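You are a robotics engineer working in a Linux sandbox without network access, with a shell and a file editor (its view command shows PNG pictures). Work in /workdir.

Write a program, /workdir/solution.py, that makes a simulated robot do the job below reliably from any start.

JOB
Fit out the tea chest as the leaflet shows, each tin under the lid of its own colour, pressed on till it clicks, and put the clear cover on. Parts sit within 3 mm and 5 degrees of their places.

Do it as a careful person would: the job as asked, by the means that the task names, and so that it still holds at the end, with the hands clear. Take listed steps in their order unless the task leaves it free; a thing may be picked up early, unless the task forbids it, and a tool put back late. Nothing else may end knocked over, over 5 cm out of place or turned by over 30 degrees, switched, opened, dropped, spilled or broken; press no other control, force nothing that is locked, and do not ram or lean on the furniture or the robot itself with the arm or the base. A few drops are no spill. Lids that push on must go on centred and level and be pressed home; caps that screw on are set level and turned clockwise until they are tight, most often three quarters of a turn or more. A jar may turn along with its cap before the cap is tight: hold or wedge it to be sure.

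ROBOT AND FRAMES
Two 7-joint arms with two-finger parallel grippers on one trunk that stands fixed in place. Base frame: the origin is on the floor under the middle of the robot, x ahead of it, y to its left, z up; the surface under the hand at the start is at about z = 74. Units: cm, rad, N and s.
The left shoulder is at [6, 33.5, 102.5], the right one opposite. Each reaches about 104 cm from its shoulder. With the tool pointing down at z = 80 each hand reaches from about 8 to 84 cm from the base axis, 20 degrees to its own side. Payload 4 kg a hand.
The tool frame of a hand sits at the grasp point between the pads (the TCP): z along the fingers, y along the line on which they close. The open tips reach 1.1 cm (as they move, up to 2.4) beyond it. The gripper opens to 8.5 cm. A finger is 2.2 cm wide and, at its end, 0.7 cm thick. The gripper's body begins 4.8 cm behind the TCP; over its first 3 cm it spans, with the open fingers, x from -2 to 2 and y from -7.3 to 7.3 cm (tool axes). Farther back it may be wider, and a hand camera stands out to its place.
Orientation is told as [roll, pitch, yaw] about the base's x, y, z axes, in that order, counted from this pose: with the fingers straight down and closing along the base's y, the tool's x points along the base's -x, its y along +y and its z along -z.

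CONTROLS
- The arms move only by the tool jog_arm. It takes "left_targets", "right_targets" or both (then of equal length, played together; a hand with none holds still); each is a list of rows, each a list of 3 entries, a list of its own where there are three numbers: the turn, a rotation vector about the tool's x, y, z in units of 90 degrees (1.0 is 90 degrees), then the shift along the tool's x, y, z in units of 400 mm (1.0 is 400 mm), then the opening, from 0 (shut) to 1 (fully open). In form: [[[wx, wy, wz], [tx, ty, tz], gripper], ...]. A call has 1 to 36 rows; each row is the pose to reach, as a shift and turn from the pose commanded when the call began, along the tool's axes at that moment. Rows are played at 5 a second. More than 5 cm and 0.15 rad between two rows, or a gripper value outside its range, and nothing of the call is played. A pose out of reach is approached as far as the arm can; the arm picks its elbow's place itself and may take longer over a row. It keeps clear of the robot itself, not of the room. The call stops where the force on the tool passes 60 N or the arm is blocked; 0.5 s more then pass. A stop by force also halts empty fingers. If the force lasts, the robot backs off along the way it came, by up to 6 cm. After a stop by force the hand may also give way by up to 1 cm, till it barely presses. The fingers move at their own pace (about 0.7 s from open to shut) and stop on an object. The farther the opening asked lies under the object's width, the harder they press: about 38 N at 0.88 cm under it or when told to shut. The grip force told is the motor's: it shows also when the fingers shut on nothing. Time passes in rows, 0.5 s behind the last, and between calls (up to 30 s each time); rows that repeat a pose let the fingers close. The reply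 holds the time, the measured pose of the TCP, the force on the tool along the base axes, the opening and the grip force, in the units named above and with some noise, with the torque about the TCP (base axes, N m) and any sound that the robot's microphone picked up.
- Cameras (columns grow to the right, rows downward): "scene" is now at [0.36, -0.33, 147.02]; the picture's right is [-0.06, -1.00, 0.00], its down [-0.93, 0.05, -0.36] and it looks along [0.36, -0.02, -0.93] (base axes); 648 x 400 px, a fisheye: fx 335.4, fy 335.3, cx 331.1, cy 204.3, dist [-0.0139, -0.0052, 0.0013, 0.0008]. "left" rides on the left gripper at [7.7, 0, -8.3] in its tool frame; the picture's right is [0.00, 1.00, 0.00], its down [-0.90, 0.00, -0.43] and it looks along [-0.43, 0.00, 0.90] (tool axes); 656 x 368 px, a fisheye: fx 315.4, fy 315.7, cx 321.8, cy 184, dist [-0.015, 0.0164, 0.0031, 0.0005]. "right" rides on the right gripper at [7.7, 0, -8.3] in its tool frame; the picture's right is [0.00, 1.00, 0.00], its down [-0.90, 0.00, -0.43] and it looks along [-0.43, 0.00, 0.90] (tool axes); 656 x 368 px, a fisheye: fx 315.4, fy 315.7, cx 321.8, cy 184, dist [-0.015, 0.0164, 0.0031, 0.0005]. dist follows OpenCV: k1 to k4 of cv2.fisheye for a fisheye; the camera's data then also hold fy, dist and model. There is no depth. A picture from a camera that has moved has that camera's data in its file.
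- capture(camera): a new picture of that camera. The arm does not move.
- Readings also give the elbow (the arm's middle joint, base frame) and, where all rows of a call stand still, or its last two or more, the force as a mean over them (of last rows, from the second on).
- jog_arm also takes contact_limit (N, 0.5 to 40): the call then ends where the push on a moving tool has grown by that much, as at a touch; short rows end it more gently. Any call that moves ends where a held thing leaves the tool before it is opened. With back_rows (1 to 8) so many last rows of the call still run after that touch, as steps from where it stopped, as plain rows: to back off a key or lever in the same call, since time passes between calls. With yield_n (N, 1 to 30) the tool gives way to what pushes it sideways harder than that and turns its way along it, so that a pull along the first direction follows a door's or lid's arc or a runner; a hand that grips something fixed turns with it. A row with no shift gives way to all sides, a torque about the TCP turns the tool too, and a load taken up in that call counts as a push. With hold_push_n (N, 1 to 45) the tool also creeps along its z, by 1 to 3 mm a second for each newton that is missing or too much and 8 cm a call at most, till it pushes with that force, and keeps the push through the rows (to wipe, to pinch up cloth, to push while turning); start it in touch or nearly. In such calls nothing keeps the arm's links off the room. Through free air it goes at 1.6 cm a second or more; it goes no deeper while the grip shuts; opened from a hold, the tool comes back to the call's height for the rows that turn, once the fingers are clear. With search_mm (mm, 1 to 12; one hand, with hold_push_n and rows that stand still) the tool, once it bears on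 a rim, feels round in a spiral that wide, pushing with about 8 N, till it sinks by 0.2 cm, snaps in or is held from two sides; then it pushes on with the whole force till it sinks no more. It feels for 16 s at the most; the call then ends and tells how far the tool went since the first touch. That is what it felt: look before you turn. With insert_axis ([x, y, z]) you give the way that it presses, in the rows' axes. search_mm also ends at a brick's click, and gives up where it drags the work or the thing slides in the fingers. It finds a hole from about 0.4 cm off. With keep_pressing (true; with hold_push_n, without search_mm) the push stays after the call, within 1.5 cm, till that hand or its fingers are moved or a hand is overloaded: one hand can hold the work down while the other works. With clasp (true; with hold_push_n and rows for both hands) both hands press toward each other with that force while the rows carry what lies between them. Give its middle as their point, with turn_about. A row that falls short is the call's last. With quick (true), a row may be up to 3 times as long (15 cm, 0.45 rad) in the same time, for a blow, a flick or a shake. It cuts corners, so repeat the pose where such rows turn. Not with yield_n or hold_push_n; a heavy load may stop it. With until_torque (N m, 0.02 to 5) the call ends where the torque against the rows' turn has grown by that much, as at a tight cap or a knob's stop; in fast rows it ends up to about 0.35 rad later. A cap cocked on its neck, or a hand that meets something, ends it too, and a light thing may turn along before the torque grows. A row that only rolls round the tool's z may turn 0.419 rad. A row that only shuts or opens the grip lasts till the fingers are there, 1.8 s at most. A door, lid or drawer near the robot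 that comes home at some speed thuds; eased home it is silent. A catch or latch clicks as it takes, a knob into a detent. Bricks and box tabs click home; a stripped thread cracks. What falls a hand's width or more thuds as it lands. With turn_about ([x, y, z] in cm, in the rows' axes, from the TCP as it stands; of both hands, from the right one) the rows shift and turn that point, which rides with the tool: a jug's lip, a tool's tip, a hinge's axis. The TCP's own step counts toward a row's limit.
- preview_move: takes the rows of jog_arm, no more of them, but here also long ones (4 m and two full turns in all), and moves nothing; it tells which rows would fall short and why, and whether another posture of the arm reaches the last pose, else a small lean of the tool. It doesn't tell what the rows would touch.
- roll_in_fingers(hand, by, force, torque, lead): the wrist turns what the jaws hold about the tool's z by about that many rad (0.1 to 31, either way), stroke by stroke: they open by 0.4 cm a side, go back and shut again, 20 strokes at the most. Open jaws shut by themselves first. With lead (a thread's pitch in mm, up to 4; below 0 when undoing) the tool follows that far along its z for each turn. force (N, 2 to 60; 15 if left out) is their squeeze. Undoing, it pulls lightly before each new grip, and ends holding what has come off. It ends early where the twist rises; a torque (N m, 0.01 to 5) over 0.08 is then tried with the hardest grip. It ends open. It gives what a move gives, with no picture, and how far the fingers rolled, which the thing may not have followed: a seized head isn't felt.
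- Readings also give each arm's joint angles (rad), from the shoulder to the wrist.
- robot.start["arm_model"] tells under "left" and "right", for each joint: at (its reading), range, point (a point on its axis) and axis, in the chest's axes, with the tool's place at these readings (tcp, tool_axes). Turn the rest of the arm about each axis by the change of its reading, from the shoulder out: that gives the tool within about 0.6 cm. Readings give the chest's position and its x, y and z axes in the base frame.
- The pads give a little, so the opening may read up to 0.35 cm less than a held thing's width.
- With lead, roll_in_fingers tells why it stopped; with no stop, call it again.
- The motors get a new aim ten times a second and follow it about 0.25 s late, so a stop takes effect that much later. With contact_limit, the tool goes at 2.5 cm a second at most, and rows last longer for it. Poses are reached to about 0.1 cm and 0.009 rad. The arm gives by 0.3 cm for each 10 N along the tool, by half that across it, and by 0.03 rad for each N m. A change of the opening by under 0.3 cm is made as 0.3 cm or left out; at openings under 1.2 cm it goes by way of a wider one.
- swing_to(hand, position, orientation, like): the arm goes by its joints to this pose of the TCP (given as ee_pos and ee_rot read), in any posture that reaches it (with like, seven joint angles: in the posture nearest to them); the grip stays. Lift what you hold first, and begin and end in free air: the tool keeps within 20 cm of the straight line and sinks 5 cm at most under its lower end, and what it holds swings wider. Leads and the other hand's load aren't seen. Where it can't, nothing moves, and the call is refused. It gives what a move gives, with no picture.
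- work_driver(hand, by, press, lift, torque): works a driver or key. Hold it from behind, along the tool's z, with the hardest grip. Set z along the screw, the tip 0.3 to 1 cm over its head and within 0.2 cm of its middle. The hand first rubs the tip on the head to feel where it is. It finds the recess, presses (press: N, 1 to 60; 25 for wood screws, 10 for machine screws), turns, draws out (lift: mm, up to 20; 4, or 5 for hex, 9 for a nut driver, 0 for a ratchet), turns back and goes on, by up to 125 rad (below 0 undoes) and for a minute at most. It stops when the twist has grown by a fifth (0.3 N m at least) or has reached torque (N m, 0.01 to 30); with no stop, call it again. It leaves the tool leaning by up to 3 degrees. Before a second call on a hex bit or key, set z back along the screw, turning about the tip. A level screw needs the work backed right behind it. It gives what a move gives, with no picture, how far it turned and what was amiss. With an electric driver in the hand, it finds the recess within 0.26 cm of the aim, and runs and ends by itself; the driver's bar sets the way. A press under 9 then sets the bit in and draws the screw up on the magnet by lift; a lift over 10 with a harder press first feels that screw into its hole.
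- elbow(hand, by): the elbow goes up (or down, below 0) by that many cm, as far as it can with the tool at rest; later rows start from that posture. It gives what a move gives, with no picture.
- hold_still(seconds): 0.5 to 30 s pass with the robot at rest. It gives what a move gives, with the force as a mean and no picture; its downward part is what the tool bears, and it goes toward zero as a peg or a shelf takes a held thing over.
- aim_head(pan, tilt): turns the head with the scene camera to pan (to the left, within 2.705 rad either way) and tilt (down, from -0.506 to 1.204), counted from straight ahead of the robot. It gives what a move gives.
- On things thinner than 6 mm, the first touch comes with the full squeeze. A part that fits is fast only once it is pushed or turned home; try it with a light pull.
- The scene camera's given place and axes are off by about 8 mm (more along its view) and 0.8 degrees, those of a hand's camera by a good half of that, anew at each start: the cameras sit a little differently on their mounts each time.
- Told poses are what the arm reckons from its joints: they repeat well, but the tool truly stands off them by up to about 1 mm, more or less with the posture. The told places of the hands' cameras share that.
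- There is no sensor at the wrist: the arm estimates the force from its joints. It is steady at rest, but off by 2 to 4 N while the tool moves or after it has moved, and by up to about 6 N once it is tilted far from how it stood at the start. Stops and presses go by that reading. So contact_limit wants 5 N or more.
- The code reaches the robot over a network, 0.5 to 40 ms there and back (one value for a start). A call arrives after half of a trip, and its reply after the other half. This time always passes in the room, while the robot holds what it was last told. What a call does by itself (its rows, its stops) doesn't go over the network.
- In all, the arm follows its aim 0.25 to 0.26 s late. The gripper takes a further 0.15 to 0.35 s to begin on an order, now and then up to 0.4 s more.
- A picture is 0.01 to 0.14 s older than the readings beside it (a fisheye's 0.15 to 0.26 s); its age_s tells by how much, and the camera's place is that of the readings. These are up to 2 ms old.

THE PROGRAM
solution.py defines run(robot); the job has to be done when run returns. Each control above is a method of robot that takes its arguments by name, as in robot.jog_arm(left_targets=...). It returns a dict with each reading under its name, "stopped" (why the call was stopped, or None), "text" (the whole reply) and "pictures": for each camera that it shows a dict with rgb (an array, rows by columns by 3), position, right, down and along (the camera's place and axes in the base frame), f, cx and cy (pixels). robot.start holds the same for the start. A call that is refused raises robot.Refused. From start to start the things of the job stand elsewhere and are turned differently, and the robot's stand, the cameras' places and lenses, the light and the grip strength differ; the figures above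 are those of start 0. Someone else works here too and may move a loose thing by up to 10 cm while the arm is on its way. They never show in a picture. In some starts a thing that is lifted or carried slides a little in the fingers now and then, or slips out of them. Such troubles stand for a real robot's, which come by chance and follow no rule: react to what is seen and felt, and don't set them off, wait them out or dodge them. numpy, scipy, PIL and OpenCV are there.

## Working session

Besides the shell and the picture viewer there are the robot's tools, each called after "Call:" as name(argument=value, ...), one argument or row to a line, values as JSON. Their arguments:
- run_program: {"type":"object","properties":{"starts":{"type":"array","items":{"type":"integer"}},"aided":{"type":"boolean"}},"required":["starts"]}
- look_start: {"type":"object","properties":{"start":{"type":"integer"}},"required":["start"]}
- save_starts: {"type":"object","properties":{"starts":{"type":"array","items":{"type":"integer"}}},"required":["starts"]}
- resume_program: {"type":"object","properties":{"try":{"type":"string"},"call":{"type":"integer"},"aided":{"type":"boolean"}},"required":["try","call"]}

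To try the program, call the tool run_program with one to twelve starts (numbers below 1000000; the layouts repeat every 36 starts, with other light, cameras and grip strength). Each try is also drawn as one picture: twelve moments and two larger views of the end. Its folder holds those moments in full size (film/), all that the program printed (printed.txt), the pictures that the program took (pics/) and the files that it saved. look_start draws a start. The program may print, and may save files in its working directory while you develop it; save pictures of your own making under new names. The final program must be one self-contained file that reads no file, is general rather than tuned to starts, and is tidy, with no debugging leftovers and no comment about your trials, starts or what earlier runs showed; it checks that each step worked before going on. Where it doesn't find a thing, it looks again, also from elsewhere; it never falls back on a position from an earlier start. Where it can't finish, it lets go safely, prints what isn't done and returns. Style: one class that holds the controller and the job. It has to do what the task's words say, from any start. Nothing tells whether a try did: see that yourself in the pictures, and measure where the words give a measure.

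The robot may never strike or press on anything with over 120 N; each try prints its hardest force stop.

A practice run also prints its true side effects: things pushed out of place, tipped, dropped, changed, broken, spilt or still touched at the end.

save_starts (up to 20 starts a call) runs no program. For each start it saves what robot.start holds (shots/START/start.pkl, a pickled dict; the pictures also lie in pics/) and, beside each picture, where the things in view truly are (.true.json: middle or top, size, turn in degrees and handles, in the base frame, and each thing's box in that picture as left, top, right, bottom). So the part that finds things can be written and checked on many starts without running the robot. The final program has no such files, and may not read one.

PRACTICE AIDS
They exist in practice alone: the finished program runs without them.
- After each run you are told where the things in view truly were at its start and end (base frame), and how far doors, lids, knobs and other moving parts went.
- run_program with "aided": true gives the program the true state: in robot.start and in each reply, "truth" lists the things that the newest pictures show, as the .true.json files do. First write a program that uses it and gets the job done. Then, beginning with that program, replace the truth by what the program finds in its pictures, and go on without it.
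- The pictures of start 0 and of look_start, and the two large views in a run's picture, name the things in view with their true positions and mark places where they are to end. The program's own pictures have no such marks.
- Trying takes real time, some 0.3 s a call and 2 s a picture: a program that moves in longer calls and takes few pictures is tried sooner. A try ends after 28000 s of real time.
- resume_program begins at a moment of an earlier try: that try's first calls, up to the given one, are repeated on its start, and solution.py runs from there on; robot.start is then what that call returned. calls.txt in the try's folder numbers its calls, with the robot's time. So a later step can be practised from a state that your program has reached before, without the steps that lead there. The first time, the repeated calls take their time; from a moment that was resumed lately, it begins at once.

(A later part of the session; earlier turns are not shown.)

```bash
cd /workdir; sed -n 520,1050p dev/job.py
```

```text
        return pose @ self.frame(*-middle), fitting[best[0]] / whole[best[0]]

    def lights(self, views, thing, points):
        """For each view the log of the red light at these points, and which of them it shows."""
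        others = [(t.pose, self.opaque(t)) for t in self.known(thing)]
        for view in views:
            pixels = self.project(view, points)
            hidden = self.hidden(view.pose[:3, 3], points.reshape(-1, 3) + 0.2 * UP, others + view.fingers)
            yield (np.log(self.sample(view.rgb, pixels)[..., 0].clip(0) + 6),
                   self.inside(view, pixels, 3) & ~hidden.reshape(points.shape[:-1]))

    def gap_contrast(self, views, thing, pose):
        """How much darker than their sides the thing's slots or notches are, at this pose."""
        gaps = np.array(GAPS[thing.kind])
        points = self.apply(pose, gaps[:, None, :3] + np.array([[-0.8], [0], [0.8]]) * gaps[:, None, 3:])
        return sum((np.minimum(light[:, 0], light[:, 2]) - light[:, 1])[seen.all(1)].sum()
                   for light, seen in self.lights(views, thing, points))

    def hollowness(self, views, part, pose):
        """Above 0 if the side of a lid or of the scoop's bowl that should be open shows an inner wall."""
        x, z, radius, way = (0, 0, 2.4, -1) if part.kind == "lid" else (3.55, 2.2, 0.7, 1)
        points = self.apply(pose, [[(x + r * np.cos(a), r * np.sin(a), z) for a in np.arange(24) * PI / 12]
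                                   for r in radius * np.array([0.4, 0.7, 0.85, 1])])
        total = 0.0
        for view, (light, seen) in zip(views, self.lights(views, part, points)):
            ray = view.pose[:3, 3] - points[0, 0]
            if way * ray @ pose[:3, 2] > 0.3 * norm(ray) and seen.mean() > 0.5:
                total += min(np.ptp(np.percentile(light[seen], (4, 60))), 0.4) - 0.15
        return total

    def settled(self, views, part, pose):
        """A rough pose put the right way round, and flat on the table if it is nearly so."""
        middle = self.middle(part)
        if part.kind in ROUND or part is self.cover:
            x, y, z = pose[:3, 2 * (part.kind in ROUND)]
            pitch = np.arccos(np.clip(z, -1, 1)) - (part is self.cover) * PI / 2
            pose = self.frame(*self.apply(pose, middle), np.arctan2(y, x), pitch) @ self.frame(*-middle)
        if part.kind in HALF_LENGTH:
            ways = [self.turned(pose, middle, yaw, 0, roll) @ self.frame(x) for yaw in (0, PI)
                    for roll in (0, PI) for x in np.linspace(-0.6, 0.6, 7)]
            pose = max(ways, key=lambda p: self.gap_contrast(views, part, p))
        elif part.kind in ("lid", "scoop"):
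            pose = max((pose, self.turned(pose, middle, 0, 0, PI)), key=lambda p: self.hollowness(views, part, p))
        level = self.frame(*self.apply(pose, middle))
        axis = pose[:3, np.abs(pose[2, :3]).argmax()]
        level[:3, :3] = Rotation.from_rotvec(np.cross(axis * np.sign(axis[2]), UP)).as_matrix() @ pose[:3, :3]
        level = level @ self.frame(*-middle)
        level = self.raised(level, TABLE - self.apply(level, self.skin(SOLIDS[part.kind], 0.7)[:, :3])[:, 2].min())
        points = self.skin(self.opaque(part), 0.7)[:, :3]
        return level if norm(self.apply(level - pose, points), axis=1).max() < 0.55 else pose

    # ---------------------------------------------------------------- measuring things by edges

    @staticmethod
    def box_edges(eye, x, a, b, z, back, front, inward=False):
        """Points on the four level edges of a box at height z: place, tangent, outward, kind.

        An edge is of the kind `front` where the face under it shows, and else of the kind `back`.
        """
        rows = []
        for out, along, reach, half in (((1, 0, 0), (0, 1, 0), a, b), ((-1, 0, 0), (0, 1, 0), a, b),
                                        ((0, 1, 0), (1, 0, 0), b, a), ((0, -1, 0), (1, 0, 0), b, a)):
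            out, along = np.array(out, float), np.array(along, float)
            end = max(half - 0.35, 0.3 * half)
            for s in np.linspace(-end, end, max(4, int(half * 4))):
                point = np.array([x, 0, z]) + out * reach + along * s
                normal = -out if inward else out
                facing = (eye - point) @ normal / norm(eye - point)
                kind = back if facing < 0.01 else front if facing > 0.12 or front != BRIGHTNESS else None
                if kind is not None:
                    rows.append([*point, *along, *normal, kind])
        return rows

    @staticmethod
    def round_edges(eye, x, radius, z, back, front):
        """The same for a circle."""
        rows = []
        for angle in np.arange(48) * PI / 24:
            out = np.array([np.cos(angle), np.sin(angle), 0])
            point = np.array([x, 0, z]) + out * radius
            facing = (eye - point) @ out / norm(eye - point)
            kind = back if back == front or facing < 0.02 else front if facing > 0.12 else None
            if kind is not None:
                rows.append([*point, -out[1], out[0], 0, *out, kind])
        return rows

    def outline(self, kind, eye):
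        """The edges of a thing that can be measured from this eye, in the thing's frame."""
        box, circle = self.box_edges, self.round_edges
        if kind == "chest":
            rows = (box(eye, 0, *BASE_HALF, 0, None, REDNESS)
                    + box(eye, 0, *BASE_HALF, LEDGE, REDNESS, BRIGHTNESS)
                    + box(eye, 0, *LIP_HALF, RIM, REDNESS, BRIGHTNESS)
                    + box(eye, 0, *INSIDE_HALF, RIM, ANY, BRIGHTNESS, True))
            rows = [r for r in rows if r[9] != REDNESS or r[2] == 0 or not self.hidden(
                np.array(r[:3]) + 0.08 * np.array(r[6:9]), [2 * np.array(r[:3]) - eye],
                [(np.eye(4), [(0, 0, *BASE_HALF, 0, 0, LEDGE)])])[0]]
            for x, divider in zip(SLOTS, self.dividers):
                if divider.stage == "done" and self.dividers[-1].stage != "done":
                    rows += [r for r in box(eye, x, 0.25, 5.8, FLOOR + 3.4, BRIGHTNESS, BRIGHTNESS)
                             if r[4] and abs(r[1]) > 0.7]
        elif kind in HALF_LENGTH:
            half = HALF_LENGTH[kind]
            sides = box(eye, 0, half, 0.25, 3.4, BRIGHTNESS, BRIGHTNESS)
            ends = box(eye, 0, 0.99 * half, 0.25, 3.4, ANY, None) + box(eye, 0, half, 0.25, 0, None, HUE)
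            rows = [r for r in sides if r[3] and abs(r[0]) > 0.7] + [r for r in ends if r[4]]
        elif kind == "tin":
            rows = circle(eye, 0, 2.29, 5.17, DARKNESS, DARKNESS)
        elif kind == "lid":
            rows = circle(eye, 0, 2.75, 1.3, ANY, BRIGHTNESS) + circle(eye, 0, 2.75, 0, None, ANY)
        elif kind == "scoop":
            rows = box(eye, -1.4, 3.6, 0.58, 1.55, ANY, None) + box(eye, -1.4, 3.6, 0.58, 0.05, None, ANY)
            rows = [r for r in rows if r[0] < 1.8] + circle(eye, 3.55, 1.26, 2.2, DARKNESS, DARKNESS)
        else:
            rows = box(eye, 0, 2.97, 0.67, 5.95, REDNESS, None) + box(eye, 0, 2.97, 0.67, 4.55, None, REDNESS)
        return np.array(rows, float).reshape(-1, 10)

    def trace(self, view, edges, pose, camera, reach):
        """Where the picture shows each edge, up to `reach` pixels to the side of its model."""
        at = self.project(view, self.apply(pose, edges[:, :3]), camera)
        along = self.project(view, self.apply(pose, edges[:, :3] + 0.1 * edges[:, 3:6]), camera) - at
        outward = self.project(view, self.apply(pose, edges[:, :3] + 0.1 * edges[:, 6:9]), camera) - at
        along /= norm(along, axis=1, keepdims=True)
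        across = along[:, ::-1] * (-1, 1)
        across *= np.sign((across * outward).sum(1, keepdims=True))
        steps = np.arange(-reach - 2, reach + 2.1, 0.5)
        strip = (at[:, None, None] + steps[:, None, None] * across[:, None, None]
                 + np.arange(-1.5, 2)[:, None] * along[:, None, None])
        profile = self.sample(view.rgb, strip).mean(2)
        profile /= profile.mean((1, 2), keepdims=True) + 10
        slope = gaussian_filter1d(profile, 1.4, axis=1, order=1)
        shade = profile[:, :len(steps) // 3].mean(1, keepdims=True)
        shade /= norm(shade, axis=2, keepdims=True) + 1e-6
        signals = np.array([slope[..., 1] - slope[..., 0], -slope.mean(2), slope.mean(2),
                            norm(np.cross(slope, shade), axis=2), norm(slope, axis=2) / 1.5])
        rows = np.arange(len(edges))
        signal = signals[edges[:, 9].astype(int), rows]
        peak = (signal * (1 - 0.4 * (steps / reach) ** 2))[:, 4:-4].argmax(1) + 4
        around = peak[:, None] + (-1, 0, 1)
        peak = np.take_along_axis(around, np.take_along_axis(signal, around, 1).argmax(1)[:, None], 1)[:, 0]
        before, top, after = (signal[rows, peak + k] for k in (-1, 0, 1))
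        offset = steps[peak] + 0.25 * (before - after) / np.minimum(before - 2 * top + after, -1e-9)
        found = (top > 0.01) & (top >= before) & (top >= after)
        return at + across * np.where(found, offset, 0)[:, None], across, found

    def fit(self, views, thing, pose, slack, reaches, pivot=None, mount_slack=0.0):
        """Move the thing's model onto its edges in the views.

        `slack` is how far the pose may be off along and about the x, y, z of `pivot`, a frame on
        the thing (shifts, then yaw, pitch, roll). With `mount_slack` the camera's seat is fitted too.
        Gives the pose, the least share of the edges that a view confirms, and the camera's shift.
        """
        pivot = np.eye(4) if pivot is None else pivot
        slack = np.r_[slack, mount_slack * np.array([1, 1, 1, 0.02, 0.02, 0.02])]
        free = np.flatnonzero(slack)
        x = np.zeros(len(free))
        others = [(t.pose, self.opaque(t)) for t in self.known(thing)]

        def unpack(values):
            change = np.zeros(12)
            change[free] = values * slack[free]
            return pose @ pivot @ self.frame(*change[:6]) @ inv(pivot), self.frame(*change[6:])

        def misses(values):
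            moved, shift = unpack(values)
            return [((self.project(view, self.apply(moved, points), view.pose @ shift) - at) * across).sum(1)
                    for view, points, at, across, _ in traces]

        sights = []
        for view in views:
            eye = view.pose[:3, 3]
            edges = self.outline(thing.kind, self.apply(inv(pose), eye))
            points = self.apply(pose, edges[:, :3] + 0.05 * edges[:, 6:9] + 0.04 * UP)
            beside = self.apply(pose, edges[:, :3] + 0.25 * edges[:, 6:9] + 0.04 * UP)
            seen = self.inside(view, self.project(view, points), 6)
            seen &= ~self.hidden(eye, points, others + view.fingers + [(pose, self.opaque(thing))])
            seen &= ~self.hidden(eye, beside, others + view.fingers)
            crosswise = np.abs(edges[:, 3]) < 0.7
            if thing is self.chest and (seen & crosswise).sum() < 10:
                seen &= ~crosswise
            if seen.sum() >= 8:
                sights.append((view, edges[seen]))
        if len(sights) <= len(views) / 2:
            return pose, 0.0, np.eye(4)
        for reach in reaches:
            moved, shift = unpack(x)
            traces = []
            for view, edges in sights:
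                at, across, found = self.trace(view, edges, moved, view.pose @ shift, reach)
                traces.append((view, edges[found, :3], at[found], across[found], found))
            for _ in range(4):
                miss = np.concatenate(misses(x))
                slopes = np.column_stack([(np.concatenate(misses(x + 1e-3 * e)) - miss) / 1e-3
                                          for e in np.eye(len(x))])
                weight = 1 / (1 + (4 * miss / reach) ** 2)
                x -= np.linalg.solve(slopes.T @ (slopes * weight[:, None]) + np.eye(len(x)),
                                     slopes.T @ (weight * miss) + x)
        shares = []
        for miss, (_, edges), (*_, found) in zip(misses(x), sights, traces):
            found[found] = np.abs(miss) < 1.2
            lengthwise = np.abs(edges[:, 3]) > 0.7
            shares += [found[group].mean() for group in (lengthwise, ~lengthwise) if group.sum() > 3]
        moved, shift = unpack(x)
        return moved, min(shares), shift

    def fit_level(self, views, thing, pose, reaches=(9, 6, 4, 2.5, 2), rise=0.0):
        """Fit a thing that stands level, at a height that is known within `rise`."""
        slack = (1, 1, rise, 0 if thing.kind in ROUND else 0.1, 0, 0)
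        pose = self.fit(views, thing, pose, slack, reaches[:-2])[0]
        return self.fit(views, thing, pose, slack, reaches[-2:])[:2]

    # ---------------------------------------------------------------- moving

    def tool(self, hand):
        roll, pitch, yaw = self.state[hand + "_ee_rot"]
        return self.frame(*self.state[hand + "_ee_pos"], yaw, pitch, roll) @ TOOL_DOWN

    @staticmethod
    def bearings(pose):
        """A tool's x, y, z, its yaw, and its swing from straight down about the base's x and y."""
        turn = Rotation.from_matrix((pose @ TOOL_DOWN)[:3, :3])
        yaw = 2 * np.arctan2(*turn.as_quat()[2:])
        return np.r_[pose[:3, 3], yaw, (turn * Rotation.from_rotvec(-yaw * UP)).as_rotvec()[:2]]

    def posed(self, bearings):
        pose = self.frame(*bearings[:4]) @ TOOL_DOWN
        pose[:3, :3] = Rotation.from_rotvec([*bearings[4:], 0]).as_matrix() @ pose[:3, :3]
        return pose

    def yaw(self, pose):
        return self.bearings(pose)[3]

    @staticmethod
    def to_wrist(hand, pose):
        """From the shoulder to the wrist, with the tool at this pose."""
        return pose[:3, 3] - WRIST_LENGTH * pose[:3, 2] - (6.0, 33.3 * SIDE[hand], 102.5)

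    def forearm(self, hand, pose):
        """The direction of the forearm, with the tool at this pose and the elbow up."""
        arm = self.to_wrist(hand, pose)
        length = norm(arm)
        fold = np.arccos(np.clip((length ** 2 + FOREARM ** 2 - UPPER_ARM ** 2) / (2 * length * FOREARM), -1, 1))
        rise = np.arcsin(arm[2] / length) - fold
        return np.r_[np.cos(rise) * arm[:2] / norm(arm[:2]), np.sin(rise)]

    def twist(self, hand, pose):
        """The tool's turn on the wrist; the last joint ends near 0 and near a full turn."""
        hinge = np.cross(self.forearm(hand, pose), pose[:3, 2])
        return np.arctan2(-hinge @ pose[:3, 0], hinge @ pose[:3, 1]) % (2 * PI)

    def strain(self, hand, pose):
        """0 for a pose that is easy to reach, and about 1 for each cm that it is out of reach."""
        length = norm(self.to_wrist(hand, pose))
        forearm = self.forearm(hand, pose)
        bend = np.arccos(forearm @ pose[:3, 2])
        level = np.cross(UP, forearm) / norm(forearm[:2])
        folded = np.cross(forearm, pose[:3, 2]) @ level + abs(pose[:3, 2] @ level)
        return (max(0, length - REACH_MAX) + max(0, REACH_MIN - length)
                + 10 * (max(0, bend - 1.95) + max(0, 0.25 - min(bend, folded)))
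                + 10 * max(0, abs(self.twist(hand, pose) - PI) - (PI - 0.4)))

    def jog(self, hand, poses, **options):
        """Play these poses; gives whether the hand got to the last one unhindered."""
        poses = list(poses)
        while poses:
            back, rows = inv(self.tool(hand)), []
            while poses and len(rows) < 36:
                step = back @ poses[0]
                turn = Rotation.from_matrix(step[:3, :3]).as_rotvec()
                if rows and norm(turn) > 2.9:
                    break
                rows.append([(turn / (PI / 2)).tolist(), (step[:3, 3] / 40).tolist(),
                             float(np.clip(self.opening[hand] / 8.5, 0, 1))])
                aim = poses.pop(0)
            self.state = self.robot.jog_arm(**{hand + "_targets": rows}, **options)
            self.clicked |= bool(re.search("^heard.*(snap|click)", self.state["text"], re.MULTILINE))
            miss = inv(aim) @ self.tool(hand)
            if self.state["stopped"] or norm(miss[:3, 3]) > 1.0 or np.trace(miss[:3, :3]) < 2.997:
                return False
        return True

    def line(self, start, end, step, turn=0.0):
        """Poses at most `step` apart on the straight way between two, with a yaw of about `turn`."""
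        a, b = self.bearings(start), self.bearings(end)
        b[3] += 2 * PI * np.round((a[3] + turn - b[3]) / (2 * PI))
        count = int(np.ceil(max(norm((b - a)[:3]) / step, (abs((b - a)[3]) + norm((b - a)[4:])) / 0.14, 1)))
        return [self.posed(a + (b - a) * k / count) for k in range(1, count + 1)]

    def move(self, hand, pose, step=2.0, rest=0, **options):
        return self.jog(hand, self.line(self.tool(hand), pose, step) + [pose] * rest, **options)

    def bulk(self, hand):
        """Outer points of the hand and of what it holds, in the tool's frame."""
        points, part = self.hand_points(self.opening[hand]), self.held[hand]
        if part:
            points = np.r_[points, self.apply(part.grip, self.skin(SOLIDS[part.kind], 1.5)[:, :3])]
        return points

    def leaflet_room(self, points):
        """How far the nearest of the points is from the leaflet or from the wall behind it."""
        wall = 17 - self.apply(inv(self.leaflet.pose), points)[..., 1]
        return np.minimum(self.clearance(points, [(self.leaflet.pose, SOLIDS["leaflet"])]), wall).min(-1)

    def off_leaflet(self, pose, points):
        """The pose, drawn back as far as it takes to keep these points of the tool off the leaflet."""
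        while self.leaflet.pose is not None and self.leaflet_room(self.apply(pose, points)) < 2.2:
            pose = self.frame(x=-1) @ pose
        return pose

    def within_reach(self, hand, pose):
        """The pose, shifted level to or from the shoulder as far as the arm's reach asks."""
        arm = self.to_wrist(hand, pose)
        flat = norm(arm[:2])
        least, most = (np.sqrt(max(r ** 2 - arm[2] ** 2, 1)) for r in (REACH_MIN, REACH_MAX + 0.8))
        return self.frame(*(arm[:2] / flat * (np.clip(flat, least, most) - flat))) @ pose

    def travel(self, hand, goal, rest=3):
        """Go to a pose over the top of all things and round the leaflet, turning as the wrist allows."""
        def aloft(pose):
            lift = max(0, CLEAR - self.apply(pose, bulk)[:, 2].min())
            return self.within_reach(hand, self.raised(pose, lift))

        bulk, start = self.bulk(hand), self.tool(hand)
        up, over = aloft(start), aloft(goal)
        arms = [self.to_wrist(hand, p) for p in (up, over)]
        wanted = (self.twist(hand, over) - PI + SIDE[hand] * self.state[hand + "_joint angles"][6]
                  + np.arctan2(arms[1][1], arms[1][0]) - np.arctan2(arms[0][1], arms[0][0]))
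        way = self.line(up, over, 3.5, wanted)
        if len(way) > 1:
            way = [self.off_leaflet(aloft(pose), bulk) for pose in [up, *way]]
        poses = []
        for pose in [up, *way, over, goal]:
            last = poses[-1] if poses else start
            if np.abs(pose - last).max() > 1e-3:
                poses += self.line(last, pose, 2.0 if pose is up or pose is goal else 3.6)
        return self.jog(hand, poses + [goal] * rest)

    def set_opening(self, hand, width):
        self.opening[hand] = width
        self.jog(hand, [self.tool(hand)] * 2)

    def park(self, hand):
        """Take a hand to its own side, out of the other's way and the head's view, with the elbow up."""
        goal = self.frame(32, 47 * SIDE[hand], 98, PI) @ TOOL_DOWN
        if norm(self.tool(hand)[:3, 3] - goal[:3, 3]) < 1:
            return
        arrived = self.travel(hand, goal)
        if not arrived or abs(self.state[hand + "_joint angles"][4]) > 1.5:
            self.move(hand, self.within_reach(hand, self.raised(self.tool(hand), 6)))
            self.state = self.robot.swing_to(hand=hand, position=goal[:3, 3].tolist(),
                                             orientation=[0, 0, PI], like=ELBOW_UP)

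    def take_over(self, hand):
        self.park("left" if hand == "right" else "right")

    def viewpoint(self, hand, target, yaw, distance, pitch=0.3):
        """A pose in reach from which the hand's camera looks at the target."""
        mount, bulk = self.mount[hand], self.bulk(hand)
        options = []
        for more in (0, 0.15, -0.15, -0.3, 0.3, -0.45):
            for roll in (0, 0.15, -0.15, 0.3, -0.3):
                pose = self.frame(yaw=yaw, pitch=pitch + more, roll=roll) @ TOOL_DOWN
                pose[:3, 3] = target - pose[:3, :3] @ (mount[:3, 3] + distance * mount[:3, 2])
                cramped = max(0, 2.5 - self.leaflet_room(self.apply(pose, bulk)))
                options.append((0.3 * (self.strain(hand, pose) + cramped) + abs(more) + 1.5 * abs(roll), pose))
        return self.off_leaflet(self.within_reach(hand, min(options, key=lambda o: o[0])[1]), bulk)

    def look_at(self, hand, thing, distance, aside=0.0):
        """A picture of a thing from above, taken with the wrist turned about as it is."""
        self.opening[hand] = self.opening[hand] if self.held[hand] else 8.5
        yaw = self.yaw(self.tool(hand))
        top = self.apply(thing.pose, min(max(solid[6] for solid in SOLIDS[thing.kind]), 6) * UP)
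        target = self.apply(self.frame(*top, yaw), (0, aside, 0))
        self.travel(hand, self.viewpoint(hand, target, yaw, distance))
        return self.look(hand)

    def survey(self, hand, point, distance, aside=0):
        """Pictures of a place from four sides; with `aside` it lies off the pictures' middle."""
        self.take_over(hand)
        self.opening[hand] = 8.5
        bearing = np.arctan2(point[1] - 33.3 * SIDE[hand], point[0] - 6)
        views = []
        for twist in (0.8, 2.35, 3.9, 5.45)[::1 if self.twist(hand, self.tool(hand)) < PI else -1]:
            target = self.apply(self.frame(*point, bearing + twist), (0, aside * np.sin(2 * twist), 0))
            self.travel(hand, self.viewpoint(hand, target, bearing + twist, distance, 0))
            views.append(self.look(hand))
        return views

    # ---------------------------------------------------------------- taking stock

    def head_views(self):
        """Pictures of the whole table, with the hands out of the way and the head turned anew for each."""
        for hand in SIDE:
            self.park(hand)
        for pan, tilt in ((0, 1.0), (0.3, 0.9), (-0.3, 0.9), (0, 1.2)):
            self.robot.aim_head(pan=pan, tilt=tilt)
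            self.state = self.robot.hold_still(seconds=0.5)
            yield self.look("scene")

    def overview(self, things):
        """Find things with the head's camera, looking again in other ways for those it misses."""
        for view in self.head_views():
            missing = []
            for thing in things:
                pose, score = self.search(view, thing)
                if score > 0.55:
                    self.note(thing, pose)
                else:
                    missing.append(thing)
            things = missing
            if not things:
                break
        return things

    def note(self, thing, pose):
        """Record a thing's pose, with those of the parts that it carries."""
        if thing is self.chest and thing.pose is not None:
            if pose[:3, 0] @ thing.pose[:3, 0] < 0:
                pose = pose @ self.frame(yaw=PI)
            for part in self.parts:
                if part.stage in ("placed", "done"):
                    part.pose = pose @ inv(thing.pose) @ part.pose
        if thing is self.rack:
            for divider, y in zip(self.dividers, RACK_ROWS):
                if divider.racked:
                    divider.pose = pose @ self.frame(0, y, RACK_FLOOR)
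        thing.pose = pose

    def calibrate(self, hand):
        """Measure the chest, and how the camera sits on the hand, from four sides."""
        for _ in range(3):
            middle = self.apply(self.chest.pose, 3 * UP)
            views = self.survey(hand, middle, 23, 6)
            pose, score = self.search(views[-1], self.chest, middle)
            pose = self.fit_level(views[-1:], self.chest, pose, (12, 9, 6, 4, 3))[0]
            for reaches in ((16, 12, 8, 5), (4, 2.5, 2)):
                pose, share, shift = self.fit(views, self.chest, pose, (1, 1, 0, 0.1, 0, 0), reaches,
                                              mount_slack=0.5)
                for view in views:
                    view.pose = view.pose @ shift
            if share > 0.6:
                self.mount[hand] = inv(views[0].tool) @ views[0].pose
                self.chest.pose = max((pose, pose @ self.frame(yaw=PI)),
                                      key=lambda p: self.gap_contrast(views, self.chest, p))
                return
            self.overview([self.chest])
        raise RuntimeError("the chest could not be measured")

    def locate(self, view, part):
        """Measure a part that stands about where it was last seen; gives whether it was found."""
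        pose, score = part.pose, 1.0
        if part.racked:
            row = self.frame(0, RACK_ROWS[[d is part for d in self.dividers].index(True)], RACK_FLOOR)
            pose, score = self.search(view, self.rack, self.rack.pose[:3, 3])
            pose = pose @ row if score > 0.5 else part.pose
        elif part.kind not in HALF_LENGTH:
            pose, score = self.search(view, part, part.pose[:3, 3])
        if score < 0.5 and not part.racked:
            return False
        pose, share = self.fit_level([view], part, pose, (14, 9, 6, 4, 2.5, 2))
        if share > 0.5 and part.racked:
            self.note(self.rack, pose @ inv(row))
        elif share > 0.5:
            part.pose = pose
        return share > 0.5

    def locate_neighbours(self, view, part):
        for other in self.known(part):
            if other.kind in ROUND and other.stage == "ready" and norm((other.pose - part.pose)[:3, 3]) < 20:
                self.locate(view, other)

    def find(self, hand, thing):
        """Look for an upright thing from higher up; gives whether it was found."""
        view = self.look_at(hand, thing, 28)
        pose, score = self.search(view, thing, thing.pose[:3, 3], 16)
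        if thing is self.chest:
            pose, score = max((self.fit_level([view], thing, guess, (12, 9, 6, 4, 3, 2))
                               for guess in (thing.pose, pose)), key=lambda fit: fit[1])
        if score > 0.6:
            self.note(thing, pose)
        return score > 0.6

    def find_anywhere(self, hand, thing):
        if not self.find(hand, thing) and self.overview([thing]):
            raise RuntimeError(f"the {thing.name} is not to be found")

    def find_fallen(self, part):
        """Find a part however it lies: round the place where it was lost, or else anywhere on the table."""
        near = self.apply(part.pose, self.middle(part))
        for attempt in range(5):
            views = self.survey("left" if near[1] > 0 else "right", near, 24)
            self.locate_neighbours(views[attempt % 4], part)
            pose, quality = self.search_fallen(views, part, near)
            seen = quality > 0.3
            if not seen:
                pose, quality = self.search_fallen(list(self.head_views()), part)
            last, near = near, self.apply(pose, self.middle(part))
            part.pose = self.settled(views, part, pose) if seen else pose
            if seen and norm(near - last) < 9:
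                return
        raise RuntimeError(f"the {part.name} is not to be found")

    # ---------------------------------------------------------------- planning a grasp

    def grasps(self, part):
        """Ways to hold a part: the tool's pose in the part's frame, and the width between the pads.

        A grasp that is not `direct` only serves to set the part down at a handier place.
        """
        kind = part.kind
        spots = {"short": [(0, 1.9, 0), (0, 1.9, PI)], "long": [(0, 1.9, 0), (0, 1.9, PI)],
                 "tin": [(0, 4.2, 0)], "lid": [(0, 0.25, 0)],
                 "scoop": [(-3.8, 0.7, 0), (-3.8, 0.7, PI)],
                 "cover": [(0, 4.7, turn) for turn in (0, PI, PI / 2, -PI / 2)]}[kind]
        for x, z, yaw in spots:
            by_ends = abs(np.sin(yaw)) > 0.5
            width = 6.0 if by_ends else WIDTH[kind]
            for lean in (0, 0.1, -0.1, 0.2, -0.2, 0.3, -0.3, 0.4, -0.4, 0.5, -0.5, 0.6, 0.7):
                lift = 0 if kind in HALF_LENGTH else 1.1 * abs(np.sin(lean))
                pose = self.frame(x, 0, z + lift, yaw, lean) @ self.frame(z=self.tip(width)) @ TOOL_DOWN
                direct = abs(lean) < 0.55 and (kind != "scoop" or -0.55 < lean * np.cos(yaw) < 0.15)
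                yield SimpleNamespace(pose=pose, width=width, upright=True, direct=direct,
                                      cost=(25 if kind in HALF_LENGTH else 4) * abs(lean) + 1.5 * by_ends
                                      + 4 * (not direct))

    def homes(self, part):
        """The poses that a part may have in the chest, in the chest's frame."""
        if part.kind == "scoop":
            return [part.home @ self.frame(5, pitch=SCOOP_TILT) @ self.frame(-5)]
        turns = {"short": (0, PI), "cover": (0, PI), "long": (0,)}.get(part.kind, PI / 4 + np.arange(4) * PI / 2)
        return [part.home @ self.frame(yaw=turn) for turn in turns]
```

```bash
cd /workdir; sed -n 1050,1600p dev/job.py
```

```text
        return [part.home @ self.frame(yaw=turn) for turn in turns]

    def reach_cost(self, hand, pose, lift):
        return 5 * max(self.strain(hand, pose), self.strain(hand, self.raised(pose, lift)))

    def plan(self, part):
        """The best hand and grasp for taking the part from where it is to where it belongs."""
        turns = np.arange(24) * PI / 12 if part.kind in ROUND else [0]
        tilts = {"short": 0.03, "long": 0.03, "scoop": 0.1}.get(part.kind, 0) * np.arange(-3, 4)
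        tilts = np.unique(tilts)
        scenery = self.scenery(part)
        options = []
        for grasp in self.grasps(part):
            opening = grasp.width + GAP[part.kind]
            points = np.r_[self.hand_points(opening), self.hand_points(grasp.width)]
            tips = self.apply(grasp.pose, self.tip(grasp.width) * UP)
            picks = [part.pose @ self.frame(*tips + abs(tilt) * UP, turn, 0, tilt) @ self.frame(*-tips) @ grasp.pose
                     for turn in turns for tilt in tilts]
            room = self.clearance(np.array([self.apply(p, points) for p in picks]), scenery).min(1)
            extras = 6 * np.maximum(0, 1.2 - room) + 30 * np.abs(np.tile(tilts, len(turns)))
            for hand in SIDE:
                places = [self.chest.pose @ home @ grasp.pose for home in self.homes(part)]
                twists = np.array([self.twist(hand, p) for p in places])
                costs = [self.reach_cost(hand, p, 5) * grasp.direct for p in places] + 0.15 * np.abs(twists - PI)
                now = self.twist(hand, self.tool(hand))
                for pick, extra in zip(picks, extras):
                    twist = self.twist(hand, pick)
                    total = (grasp.cost + extra + self.reach_cost(hand, pick, 4) + 0.1 * abs(twist - now)
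                             + 0.01 * norm(self.to_wrist(hand, pick)) + min(costs + 0.15 * np.abs(twists - twist)))
                    options.append(SimpleNamespace(cost=total, hand=hand, pick=pick, grasp=grasp, opening=opening))
        return min(options, key=lambda option: option.cost)

    # ---------------------------------------------------------------- picking up

    def holds(self, hand):
        """Whether the fingers still have their part; one that is gone is taken to lie below them."""
        part = self.held[hand]
        if part and abs(self.state[hand + "_width"] - part.grasp.width + 0.03) > 0.38:
            x, y = (self.tool(hand) @ part.grip)[:2, 3]
            part.pose, part.stage, self.held[hand] = self.frame(x, y, TABLE), "astray", None
            self.move(hand, self.within_reach(hand, self.raised(self.tool(hand), 4)))
        return self.held[hand] is not None

    def lookout(self, hand, part, pick, higher):
        """A pose over this one from which the camera sees a divider from above, other parts from the side."""
        if part.kind in HALF_LENGTH:
            return self.viewpoint(hand, self.apply(part.pose, 3.4 * UP), self.yaw(pick), 21 + higher)
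        away = self.frame(yaw=self.yaw(pick))[:3, 0]
        offset = (pick[:3, :3] @ CAMERA_PLACE) @ away
        pose = self.frame(*away * min(0, -7 - offset)) @ self.raised(pick, 6.5 + higher)
        return self.off_leaflet(self.within_reach(hand, pose), self.bulk(hand))

    def approach(self, part):
        """Bring a hand over the part and measure it; gives the plan to take it, or None."""
        plan = self.plan(part)
        for attempt in range(5):
            hand, expected = plan.hand, part.pose
            self.take_over(hand)
            self.opening[hand] = 8.5
            self.travel(hand, self.lookout(hand, part, plan.pick, 1.5 * attempt))
            view = self.look(hand)
            found = self.locate(view, part)
            if found:
                self.locate_neighbours(view, part)
            elif part.racked:
                self.find_anywhere(hand, self.rack)
            elif part.kind in HALF_LENGTH or not self.find(hand, part):
                break
            plan = self.plan(part)
            if found and plan.hand == hand and norm((part.pose - expected)[:3, 3]) < 3.5:
                return plan
        part.stage, part.racked = "astray", False
        return None

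    def grab(self, part, plan, start=None):
        """Come to a part from `start`, or from above, and shut the fingers; gives whether it is held."""
        hand, grasp = plan.hand, plan.grasp
        self.opening[hand] = plan.opening
        if start is None:
            top = part.pose[2, 3] + max(solid[6] for solid in SOLIDS[part.kind])
            start = self.raised(plan.pick, top + 1.2 - self.apply(plan.pick, self.bulk(hand))[:, 2].min())
        if not self.travel(hand, start, rest=2):
            return False
        self.move(hand, plan.pick, step=0.5, contact_limit=10)
        if norm((self.tool(hand) - plan.pick)[:3, 3]) < 0.35:
            self.set_opening(hand, max(0, grasp.width - 1.0))
            width = self.state[hand + "_width"]
            if abs(width - grasp.width) < 0.4:
                part.grip = inv(grasp.pose)
                part.grip[[0, 2], 3] = (inv(self.tool(hand)) @ part.pose)[[0, 2], 3]
                part.grasp, part.hand, part.pose = grasp, hand, None
                part.racked, part.doubt = False, None
                self.held[hand] = part
                return True
            self.set_opening(hand, max(plan.opening, width + 0.6))
        self.move(hand, start)
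        return False

    def pick(self, part, plan, start=None):
        """Take the part and lift it; gives whether it came along."""
        if self.grab(part, plan, start):
            self.move(plan.hand, self.within_reach(plan.hand, self.raised(self.tool(plan.hand), 2.0)), step=0.7)
        return self.holds(plan.hand)

    def release(self, hand, pose):
        """Let go of the part at this pose, and draw the fingers up and away."""
        part, self.held[hand] = self.held[hand], None
        part.pose = pose
        self.set_opening(hand, part.grasp.width + (0.4 if part.kind == "scoop" else 1.0))
        self.move(hand, self.within_reach(hand, self.raised(self.tool(hand), 3.5)), step=1.2)

    def free_place(self, hand, part, attitude):
        """A pose on the bare table where the hand can set the part down in this attitude."""
        spots = np.array([(x, y, TABLE) for x in range(36, 70, 3) for y in range(-45, 46, 3)])
        points = self.apply(attitude, self.skin(SOLIDS[part.kind], 0.7)[:, :3])
        scenery, bulk = self.scenery(part), self.hand_points(part.grasp.width + 1)
        room = self.clearance(spots + 0.3 * UP, scenery) - norm(points[:, :2], axis=1).max()
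        costs = np.maximum(0, 8 - room) + 0.05 * norm(spots - (52, 20 * SIDE[hand], TABLE), axis=1)
        now = self.twist(hand, self.tool(hand))
        options = []
        for k in np.argsort(costs)[:6]:
            for yaw in np.arange(24) * PI / 12:
                pose = self.frame(*spots[k] - points[:, 2].min() * UP, yaw) @ attitude
                tool = pose @ inv(part.grip)
                cramped = max(0, 2 - self.clearance(self.apply(tool, bulk), scenery).min())
                twist = self.twist(hand, tool)
                options.append((costs[k] + 5 * cramped + self.reach_cost(hand, tool, 5)
                                + 0.15 * abs(twist - now) + 0.2 * abs(twist - PI), pose))
        return min(options, key=lambda option: option[0])[1]

    def put_down(self, hand):
        """Set the held part down on the table, upright if the grip allows that."""
        part = self.held[hand]
        attitude = np.eye(4)
        if not part.grasp.upright:
            attitude[:3, :3] = (TOOL_DOWN @ part.grip)[:3, :3]
        pose = self.free_place(hand, part, attitude)
        goal = pose @ inv(part.grip)
        self.travel(hand, self.raised(goal, 4.5))
        if self.holds(hand):
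            self.move(hand, self.raised(goal, -1.0), step=0.4, contact_limit=12)
        if self.holds(hand):
            self.release(hand, pose)

    # ---------------------------------------------------------------- setting a fallen part up again

    def pinches(self, part):
        """Ways to hold a part from any side, each with how much it is to be avoided."""
        if part.kind in ROUND:
            heights, width = ((1.3, 2.6, 4.3), 5.05) if part.kind == "tin" else ((0.65,), 5.5)
            lines = [(self.frame(z=z, yaw=yaw), width) for z in heights for yaw in np.arange(24) * PI / 12]
        else:
            x, _, half, thick, _, low, high = SOLIDS[part.kind][0]
            xs, z = x + np.linspace(-1, 1, 7) * (half - 1.2), (low + high) / 2
            heights = (z - 0.8, z + 0.8) if part.kind in HALF_LENGTH else (z,)
            lines = [(self.frame(x, 0, z, yaw), 2 * thick) for x in xs for z in heights for yaw in (0, PI)]
            if part is not self.cover:
                lines += [(self.frame(x, 0, z, 0, 0, s * PI / 2), high - low) for x in xs for s in (-1, 1)]
        leans = [self.frame(pitch=lean) for lean in np.arange(24) * PI / 12]
        for width in {width for _, width in lines}:
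            hand = self.hand_points(width)
            for bite in (0.15, 0.4, 0.8, 1.3):
                reach = self.frame(z=self.tip(width) - bite) @ TOOL_DOWN
                for line, lean in itertools.product([line for line, w in lines if w == width], leans):
                    pose = line @ lean @ reach
                    upright = (abs(pose[2, 1]) < 0.1 and pose[2, 2] < -0.45
                               and self.apply(pose, hand)[:, 2].min() > 0.1)
                    yield SimpleNamespace(pose=pose, width=width, upright=upright, direct=False,
                                          cost=2 * (1.3 - bite) + 0.1 * abs(line[0, 3]))

    def room(self, tools, points, scenery):
        """For each pose of a tool, how free these points of it are, there and on the way in."""
        points = np.vstack([points - back * UP for back in (0, 2.5, 5)])
        world = np.einsum("nij,pj->npi", tools[:, :3, :3], points) + tools[:, None, :3, 3]
        return self.clearance(world, scenery).min(1), world[..., 2].min(1) - TABLE

    def plan_fetch(self, part):
        """The best hand and pinch for lifting a part as it lies, and the plan to hand it over if need be."""
        scenery = [s for s in self.scenery(part) if self.clearance(part.pose[:3, 3], [s]) < 22]
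        options = []
        for width, group in itertools.groupby(self.pinches(part), lambda grasp: grasp.width):
            ways = []
            for grasp, tilt in itertools.product(group, (0, 0.25, 0.5) if width < 1.5 else (0,)):
                pick = part.pose @ grasp.pose
                if pick[2, 2] < -0.45 and tilt < abs(pick[2, 1]) + 0.15:
                    pick = self.turned(pick, (self.tip(width) - 0.3) * UP, 0, 0, np.copysign(tilt, pick[2, 1]))
                    ways.append((grasp, pick, grasp.cost + 4 * (not grasp.upright) + 6 * tilt))
            picks = np.array([way[1] for way in ways]).reshape(-1, 4, 4)
            shut, above = self.room(picks, self.hand_points(width), scenery)
            for gap in (1.2, 2.4):
                points = self.hand_points(width + gap)
                room = np.minimum(shut, self.room(picks, points, scenery)[0])
                own = self.room(picks, points, [(part.pose, SOLIDS[part.kind])])[0]
                extras = (4 * np.maximum(0, 0.8 - room) + 30 * np.maximum(0, 0.1 - np.minimum(room, own))
                          + 60 * np.maximum(0, 0.05 - above) + 3 * (1 + picks[:, 2, 2]) + 1.5 * (gap < 2))
                options += [SimpleNamespace(cost=cost + extra, pick=pick, grasp=grasp, opening=width + gap)
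                            for (grasp, pick, cost), extra in zip(ways, extras)]
        plans = []
        for option in sorted(options, key=lambda option: option.cost)[:400]:
            for hand in SIDE:
                cost = (option.cost + self.reach_cost(hand, option.pick, 5)
                        + 0.01 * norm(self.to_wrist(hand, option.pick))
                        + 3 * sum(np.abs(option.pick - failed).max() < 0.8 for failed in part.failed))
                plans.append(SimpleNamespace(**{**vars(option), "cost": cost, "hand": hand, "passing": None}))
        plans.sort(key=lambda plan: plan.cost)
        tried = []
        for plan in plans:
            if plan.grasp.upright:
                return min([plan, *tried], key=lambda plan: plan.cost)
            if len(tried) < 6 and all(np.abs(plan.pick - other.pick).max() > 0.9 for other in tried):
                plan.passing = self.plan_passing(plan.hand, part, plan.grasp)
                plan.cost += plan.passing.cost
                tried.append(plan)
        return min(tried, key=lambda plan: plan.cost)

    def plan_passing(self, giver, part, given):
        """How and where the other hand takes over a part that is held by the given grasp, to stand it up."""
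        taker = "left" if giver == "right" else "right"
        obstacles = [(given.pose, self.hand_solids(given.width + 1) + HAND_BODY)]
        grasps = [grasp for grasp in self.pinches(part) if grasp.upright]
        width, poses = grasps[0].width, np.array([grasp.pose for grasp in grasps])
        points = np.r_[self.hand_points(width), self.skin(self.hand_solids(width + 2.4) + HAND_BODY, 3)[:, :3]]
        costs = 4 * np.maximum(0, 1.5 - self.room(poses, points, obstacles)[0]) + 3 * (1 + poses[:, 2, 2])
        costs += 10 * np.maximum(0, poses[:, :3, 2] @ given.pose[:3, 2] - 0.1) + [g.cost for g in grasps]
        options = []
        for k in np.argsort(costs)[:16]:
            tools = {giver: given.pose, taker: poses[k]}
            apart = (tools["right"] - tools["left"])[:3, 2]
            facing = np.eye(4)
            facing[:3, :3] = Rotation.align_vectors([(0, 1, 0)], [apart])[0].as_matrix()
            hull = np.vstack([self.apply(tool, points[::4]) for tool in tools.values()])
            for x, pitch in itertools.product((44, 56), np.arange(24) * PI / 12):
                pose = self.frame(x, 0, 0, 0, pitch) @ facing
                pose = self.raised(pose, CLEAR + 1 - self.apply(pose, hull)[:, 2].min())
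                cost = costs[k] + 0.1 * (pose[2, 3] - CLEAR)
                for hand, tool in tools.items():
                    cost += (5 * self.strain(hand, pose @ tool) + 0.3 * abs(self.twist(hand, pose @ tool) - PI)
                             + 3 * max(0, (pose @ tool)[2, 2] + 0.3))
                options.append(SimpleNamespace(cost=cost, hand=taker, pick=pose @ poses[k], grasp=grasps[k],
                                               opening=width + 2.4, pose=pose))
        return min(options, key=lambda option: option.cost)

    def hand_over(self, giver, part, plan):
        """Pass the part to the other hand; gives the hand that has it afterwards."""
        if not self.travel(giver, plan.pose @ inv(part.grip)) or not self.holds(giver):
            return giver
        part.pose, opening = self.tool(giver) @ part.grip, part.grasp.width + 1.6
        if not self.grab(part, plan, plan.pick @ self.frame(z=-9)):
            part.pose = None
            self.park(plan.hand)
            return giver
        self.held[giver] = None
        self.set_opening(giver, opening)
        self.move(giver, self.tool(giver) @ self.frame(z=-9), step=1.0)
        self.park(giver)
        return plan.hand

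    def recover(self, part):
        """Find a part that may lie anyhow; unless it is in its place or stands on the table, stand it there."""
        self.find_fallen(part)
        middle = self.middle(part)
        at_home = inv(self.chest.pose @ part.home) @ part.pose
        lined_up = abs(at_home[0, 0]) if part.kind in ("short", "cover") else at_home[0, 0]
        if (norm(self.apply(at_home, middle) - middle) < 0.6 and at_home[2, 2] > 0.98
                and (part.kind in ROUND or lined_up > 0.98) and part.kind != "lid" and part.doubt != "wrong"):
            part.pose = self.chest.pose @ part.home @ self.frame(*at_home[:2, 3], 0, self.figures(at_home)[3])
            part.stage = "done" if part.doubt == "unseen" else "placed"
        elif part.pose[2, 2] > 0.999 and part.pose[2, 3] < TABLE + 0.1:
            part.pose = self.frame(*part.pose[:2, 3], TABLE, self.figures(part.pose)[3])
            part.stage = "ready"
        else:
            plan = self.plan_fetch(part)
            hand = plan.hand
            self.take_over(hand)
            if not self.pick(part, plan, plan.pick @ self.frame(z=-5)):
                part.failed.append(plan.pick)
                return
            if plan.passing:
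                hand = self.hand_over(hand, part, plan.passing)
            if self.holds(hand):
                self.put_down(hand)
            self.park(hand)

    # ---------------------------------------------------------------- putting in place

    def measure_grip(self, view, part):
        """Find how far the part has sunk or tipped in the fingers; gives whether it was seen."""
        held = view.tool @ part.grip
        tips = self.apply(view.tool, (self.tip(part.grasp.width) - 0.5) * UP)
        pivot = inv(held) @ self.frame(*tips, self.yaw(view.tool))
        best, most = held, 0.5
        for sunk in (0, 0.5, 1.0):
            pose, share, _ = self.fit([view], part, self.raised(held, -sunk),
                                      (0.015, 0.2, 0.15, 0, 0.01, 0), (10, 6, 4, 3), pivot)
            if share > most:
                best, most = pose, share + 0.15
        part.grip[[0, 2]] = (inv(view.tool) @ best)[[0, 2]]
        return most > 0.5

    def measure_chest(self, views):
        """Refine the chest's pose; gives whether the pictures show it where it was."""
        pose, share = self.fit_level(views, self.chest, self.chest.pose, (4, 3, 2.5, 2))
        if share > 0.5:
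            self.note(self.chest, pose)
        return share > 0.5

    def line_up(self, hand, part):
        """Hold the part over its place and measure both; gives the pose to bring it to, or None."""
        def effort(home):
            pose = self.chest.pose @ home @ inv(part.grip)
            twist = self.twist(hand, pose)
            return self.reach_cost(hand, pose, 5) + 0.15 * (abs(twist - now) + abs(twist - PI))

        now = self.twist(hand, self.tool(hand))
        home = min(self.homes(part), key=effort)
        for attempt in range(4):
            hover = self.raised(self.chest.pose @ home @ inv(part.grip), DEPTH[part.kind] + 2.5 + 1.5 * attempt)
            if part.kind in ("lid", "cover"):
                hover = self.raised(hover, 1.0) @ self.frame(x=-3.0 if part.kind == "lid" else 5.0)
            self.travel(hand, self.within_reach(hand, hover))
            if not self.holds(hand):
                break
            view = self.look(hand)
            seen = part.kind in HALF_LENGTH or self.measure_grip(view, part)
            part.pose = view.tool @ part.grip
            chest_seen = self.measure_chest([view])
            target = self.chest.pose @ home
            if part.kind == "lid" and chest_seen:
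                tin = self.tins[part.colour]
                pose, share = self.fit_level([view], tin, tin.pose)
                tin.pose, seen = (pose, seen) if share > 0.5 else (tin.pose, False)
                target[:2, 3] = tin.pose[:2, 3]
            part.pose = None
            if not chest_seen:
                self.find_anywhere(hand, self.chest)
            elif seen or attempt > 1:
                return target
        return None

    def lower(self, hand, part, target, depth):
        """Bring the held part straight down to the target; gives by how much it stays above it.

        A divider goes to and fro along its length wherever it has slots to enter.
        """
        def tool(height, shift=0.0):
            return self.raised(target @ self.frame(shift), height) @ inv(part.grip)

        sway = min(0.1 + 0.05 * part.jams, 0.2)
        poses = [tool(depth + (1.6 if part.kind in HALF_LENGTH else 0.6))]
        self.move(hand, poses[0], step=1.2, rest=1)
        for entry in ENTRIES.get(part.kind, ()):
            poses += self.line(poses[-1], tool(entry + 0.1), 0.4)
            poses += [tool(entry + 0.1 - 0.06 * k, sway * np.sin(k * PI / 4)) for k in range(1, 13)]
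        poses += self.line(poses[-1], tool(-0.03 if part is self.scoop else -0.3), 0.4)
        self.jog(hand, poses[1:], contact_limit=8)
        return self.tool(hand)[2, 3] - tool(0)[2, 3]

    def touching(self, pose, point):
        """The tool's pose, shifted so that the lowest of the shut fingertips is at this point."""
        tips = self.apply(pose, self.hand_points(0))
        return self.frame(*point - tips[tips[:, 2] < tips[:, 2].min() + 0.15].mean(0)) @ pose

    def press(self, hand, lid):
        """Press a lid home with the shut fingertips; gives whether it clicked or will sink no further.

        The push slants toward the shoulder, since the arm gives outward under it.
        """
        touch = self.touching(self.tool(hand), self.apply(lid.pose, 1.3 * UP))
        outward = self.to_wrist(hand, touch)[:2] / norm(self.to_wrist(hand, touch)[:2])
        self.set_opening(hand, 0)
        self.move(hand, self.raised(touch, 0.4), step=1.0, rest=1)
        self.move(hand, self.frame(*-0.5 * outward, -3.6) @ touch, step=0.115, contact_limit=38)
        home = self.clicked or self.state["stopped"] and abs(self.tool(hand)[2, 3] - touch[2, 3]) < 0.25
        self.move(hand, self.raised(touch, 4), step=1.0)
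        return bool(home)

    def place(self, hand, part):
        """Carry the part to the chest and put it in; if it jams, take it out again."""
        target = self.line_up(hand, part)
        if target is None:
            return
        self.clicked = False
        short = self.lower(hand, part, target, DEPTH[part.kind])
        if not self.holds(hand):
            return
        if short > JAMMED[part.kind]:
            self.move(hand, self.raised(target @ inv(part.grip), DEPTH[part.kind] + 6), step=1.0)
            part.jams += 1
            if part.jams % 2 == 0:
                part.stage = "astray"
            return
        self.release(hand, self.chest.pose @ part.home if part is self.scoop else target)
        part.fast = part.kind == "lid" and (self.press(hand, part) or self.press(hand, part))
        part.stage = "placed" if part.fast or part.kind != "lid" else "astray"

    # ---------------------------------------------------------------- checking

    def offset(self, views, part):
        """Measure a part in the chest: how far it is off its place, level and upward; None if it is not seen."""
        pose, share = self.fit_level(views, part, part.pose, (6, 4, 3, 2), rise=0.3)
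        if share < 0.45:
            return None
        x, y, z, yaw, _, _ = self.figures(inv(self.chest.pose @ part.home) @ pose)
        part.pose = self.raised(pose, -z)
        if part.fast:
            self.tins[part.colour].pose = self.raised(part.pose, -LID_SEAT)
        return max(np.hypot(x, y), 0 if part.kind in ROUND else 3.4 * abs(np.sin(yaw))), z

    def adjust(self, hand, part):
        """Set a tin, a lid with its tin or the scoop right where it stands in the chest."""
        if part is self.scoop:
            self.slide(hand, part, self.chest.pose @ part.home)
            return
        pose = part.pose
        plan = SimpleNamespace(hand=hand, pick=pose @ part.grasp.pose, grasp=part.grasp,
                               opening=part.grasp.width + 1.0)
        if self.grab(part, plan):
            pose[:3, 3] = (self.chest.pose @ part.home)[:3, 3]
            self.move(hand, self.raised(self.tool(hand), 0.6))
            self.lower(hand, part, pose, 0)
            self.release(hand, pose)

    def slide(self, hand, scoop, target):
        """Draw the scoop along its narrow bay with the shut fingertips pressed on its handle."""
        touch = min((self.frame(-0.3, 0, 1.6 + self.tip(0), s * PI / 2) @ TOOL_DOWN for s in (-1, 1)),
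                    key=lambda t: abs(self.twist(hand, scoop.pose @ t) - PI))
        self.opening[hand] = 0
        self.travel(hand, self.raised(scoop.pose @ touch, 3))
        self.move(hand, self.raised(scoop.pose @ touch, -0.4), step=0.4, contact_limit=5)
        start = self.tool(hand)
        end = target @ inv(scoop.pose) @ start
        self.jog(hand, [start] * 3 + self.line(start, end, 0.1) + [end] * 2, hold_push_n=6)
        self.move(hand, self.raised(self.tool(hand), 4), step=1.0)
        scoop.pose = target

    def check(self, hand, part):
        """See from two sides that a part sits in its place, and set it right if it is only shifted."""
        self.take_over(hand)
        movable = part.kind in ROUND or part is self.scoop
        doubt = "unseen"
        for attempt in range(5):
            views = [self.look_at(hand, part, 19 + attempt, aside) for aside in (-5, 5)]
            if not self.measure_chest(views):
                self.find_anywhere(hand, self.chest)
                continue
            offset = self.offset(views, part)
            if offset is None:
                continue
            shift, rise = offset
            seated = rise < 0.4 or part.fast
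            if seated and shift < (0.17 if movable and attempt < 3 else 0.3):
                part.stage = "done"
                return
            doubt = "wrong"
            if seated and movable and attempt < 4:
                self.adjust(hand, part)
        if not part.fast:
            part.stage, part.doubt = "astray", doubt

    def inspect(self):
        """See that nothing in the chest was pushed off its place by what came after it."""
        views = self.survey(self.scoop.hand, self.apply(self.chest.pose, 4 * UP), 23, 6)
        chest_seen = self.measure_chest(views)
        for part in (*self.lids.values(), self.scoop):
            offset = self.offset(views, part) if chest_seen else None
            part.stage = "done" if offset and offset[0] < 0.22 and offset[1] < 0.4 else "placed"
        for part in (*self.lids.values(), self.scoop):
            self.install(part)

    # ---------------------------------------------------------------- the job

    def bring(self, part):
        """Take an upright part to its place; if it does not get there, set it down on the table."""
        plan = self.approach(part)
        if plan and self.pick(part, plan):
            if part.grasp.direct:
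                self.place(plan.hand, part)
            if self.holds(plan.hand):
                self.put_down(plan.hand)

    def install(self, part):
        """Get a part into its place, going on from wherever it ends up if it slips or jams."""
        for _ in range(16):
            if part.stage == "astray":
                self.recover(part)
            elif part.stage == "ready":
                self.bring(part)
            if part.stage == "placed":
                self.check(part.hand, part)
            if part.stage in ("placed", "done"):
                return
        raise RuntimeError(f"the {part.name} could not be put in its place")

    def take_stock(self):
        missing = self.overview([self.leaflet, self.chest, self.rack, *self.parts[4:]])
        if missing:
            raise RuntimeError("not found: " + ", ".join(t.name for t in missing))
        for hand in ("right", "left"):
            self.calibrate(hand)
        self.find("left", self.leaflet)

    def run(self):
        try:
            self.take_stock()
            for part in self.parts[:-1]:
                self.install(part)
            self.inspect()
            self.install(self.cover)
        except (RuntimeError, self.robot.Refused) as trouble:
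            print("Stopped:", trouble)
        for hand in SIDE:
            try:
                if self.holds(hand):
                    self.put_down(hand)
                self.park(hand)
            except self.robot.Refused as trouble:
                print(f"The {hand} arm stays where it is:", trouble)
        left = [part.name for part in self.parts if part.stage != "done"]
        print("Not done: " + ", ".join(left) if left else "The tea chest is fitted out.")


def run(robot):
    TeaChestJob(robot).run()
```

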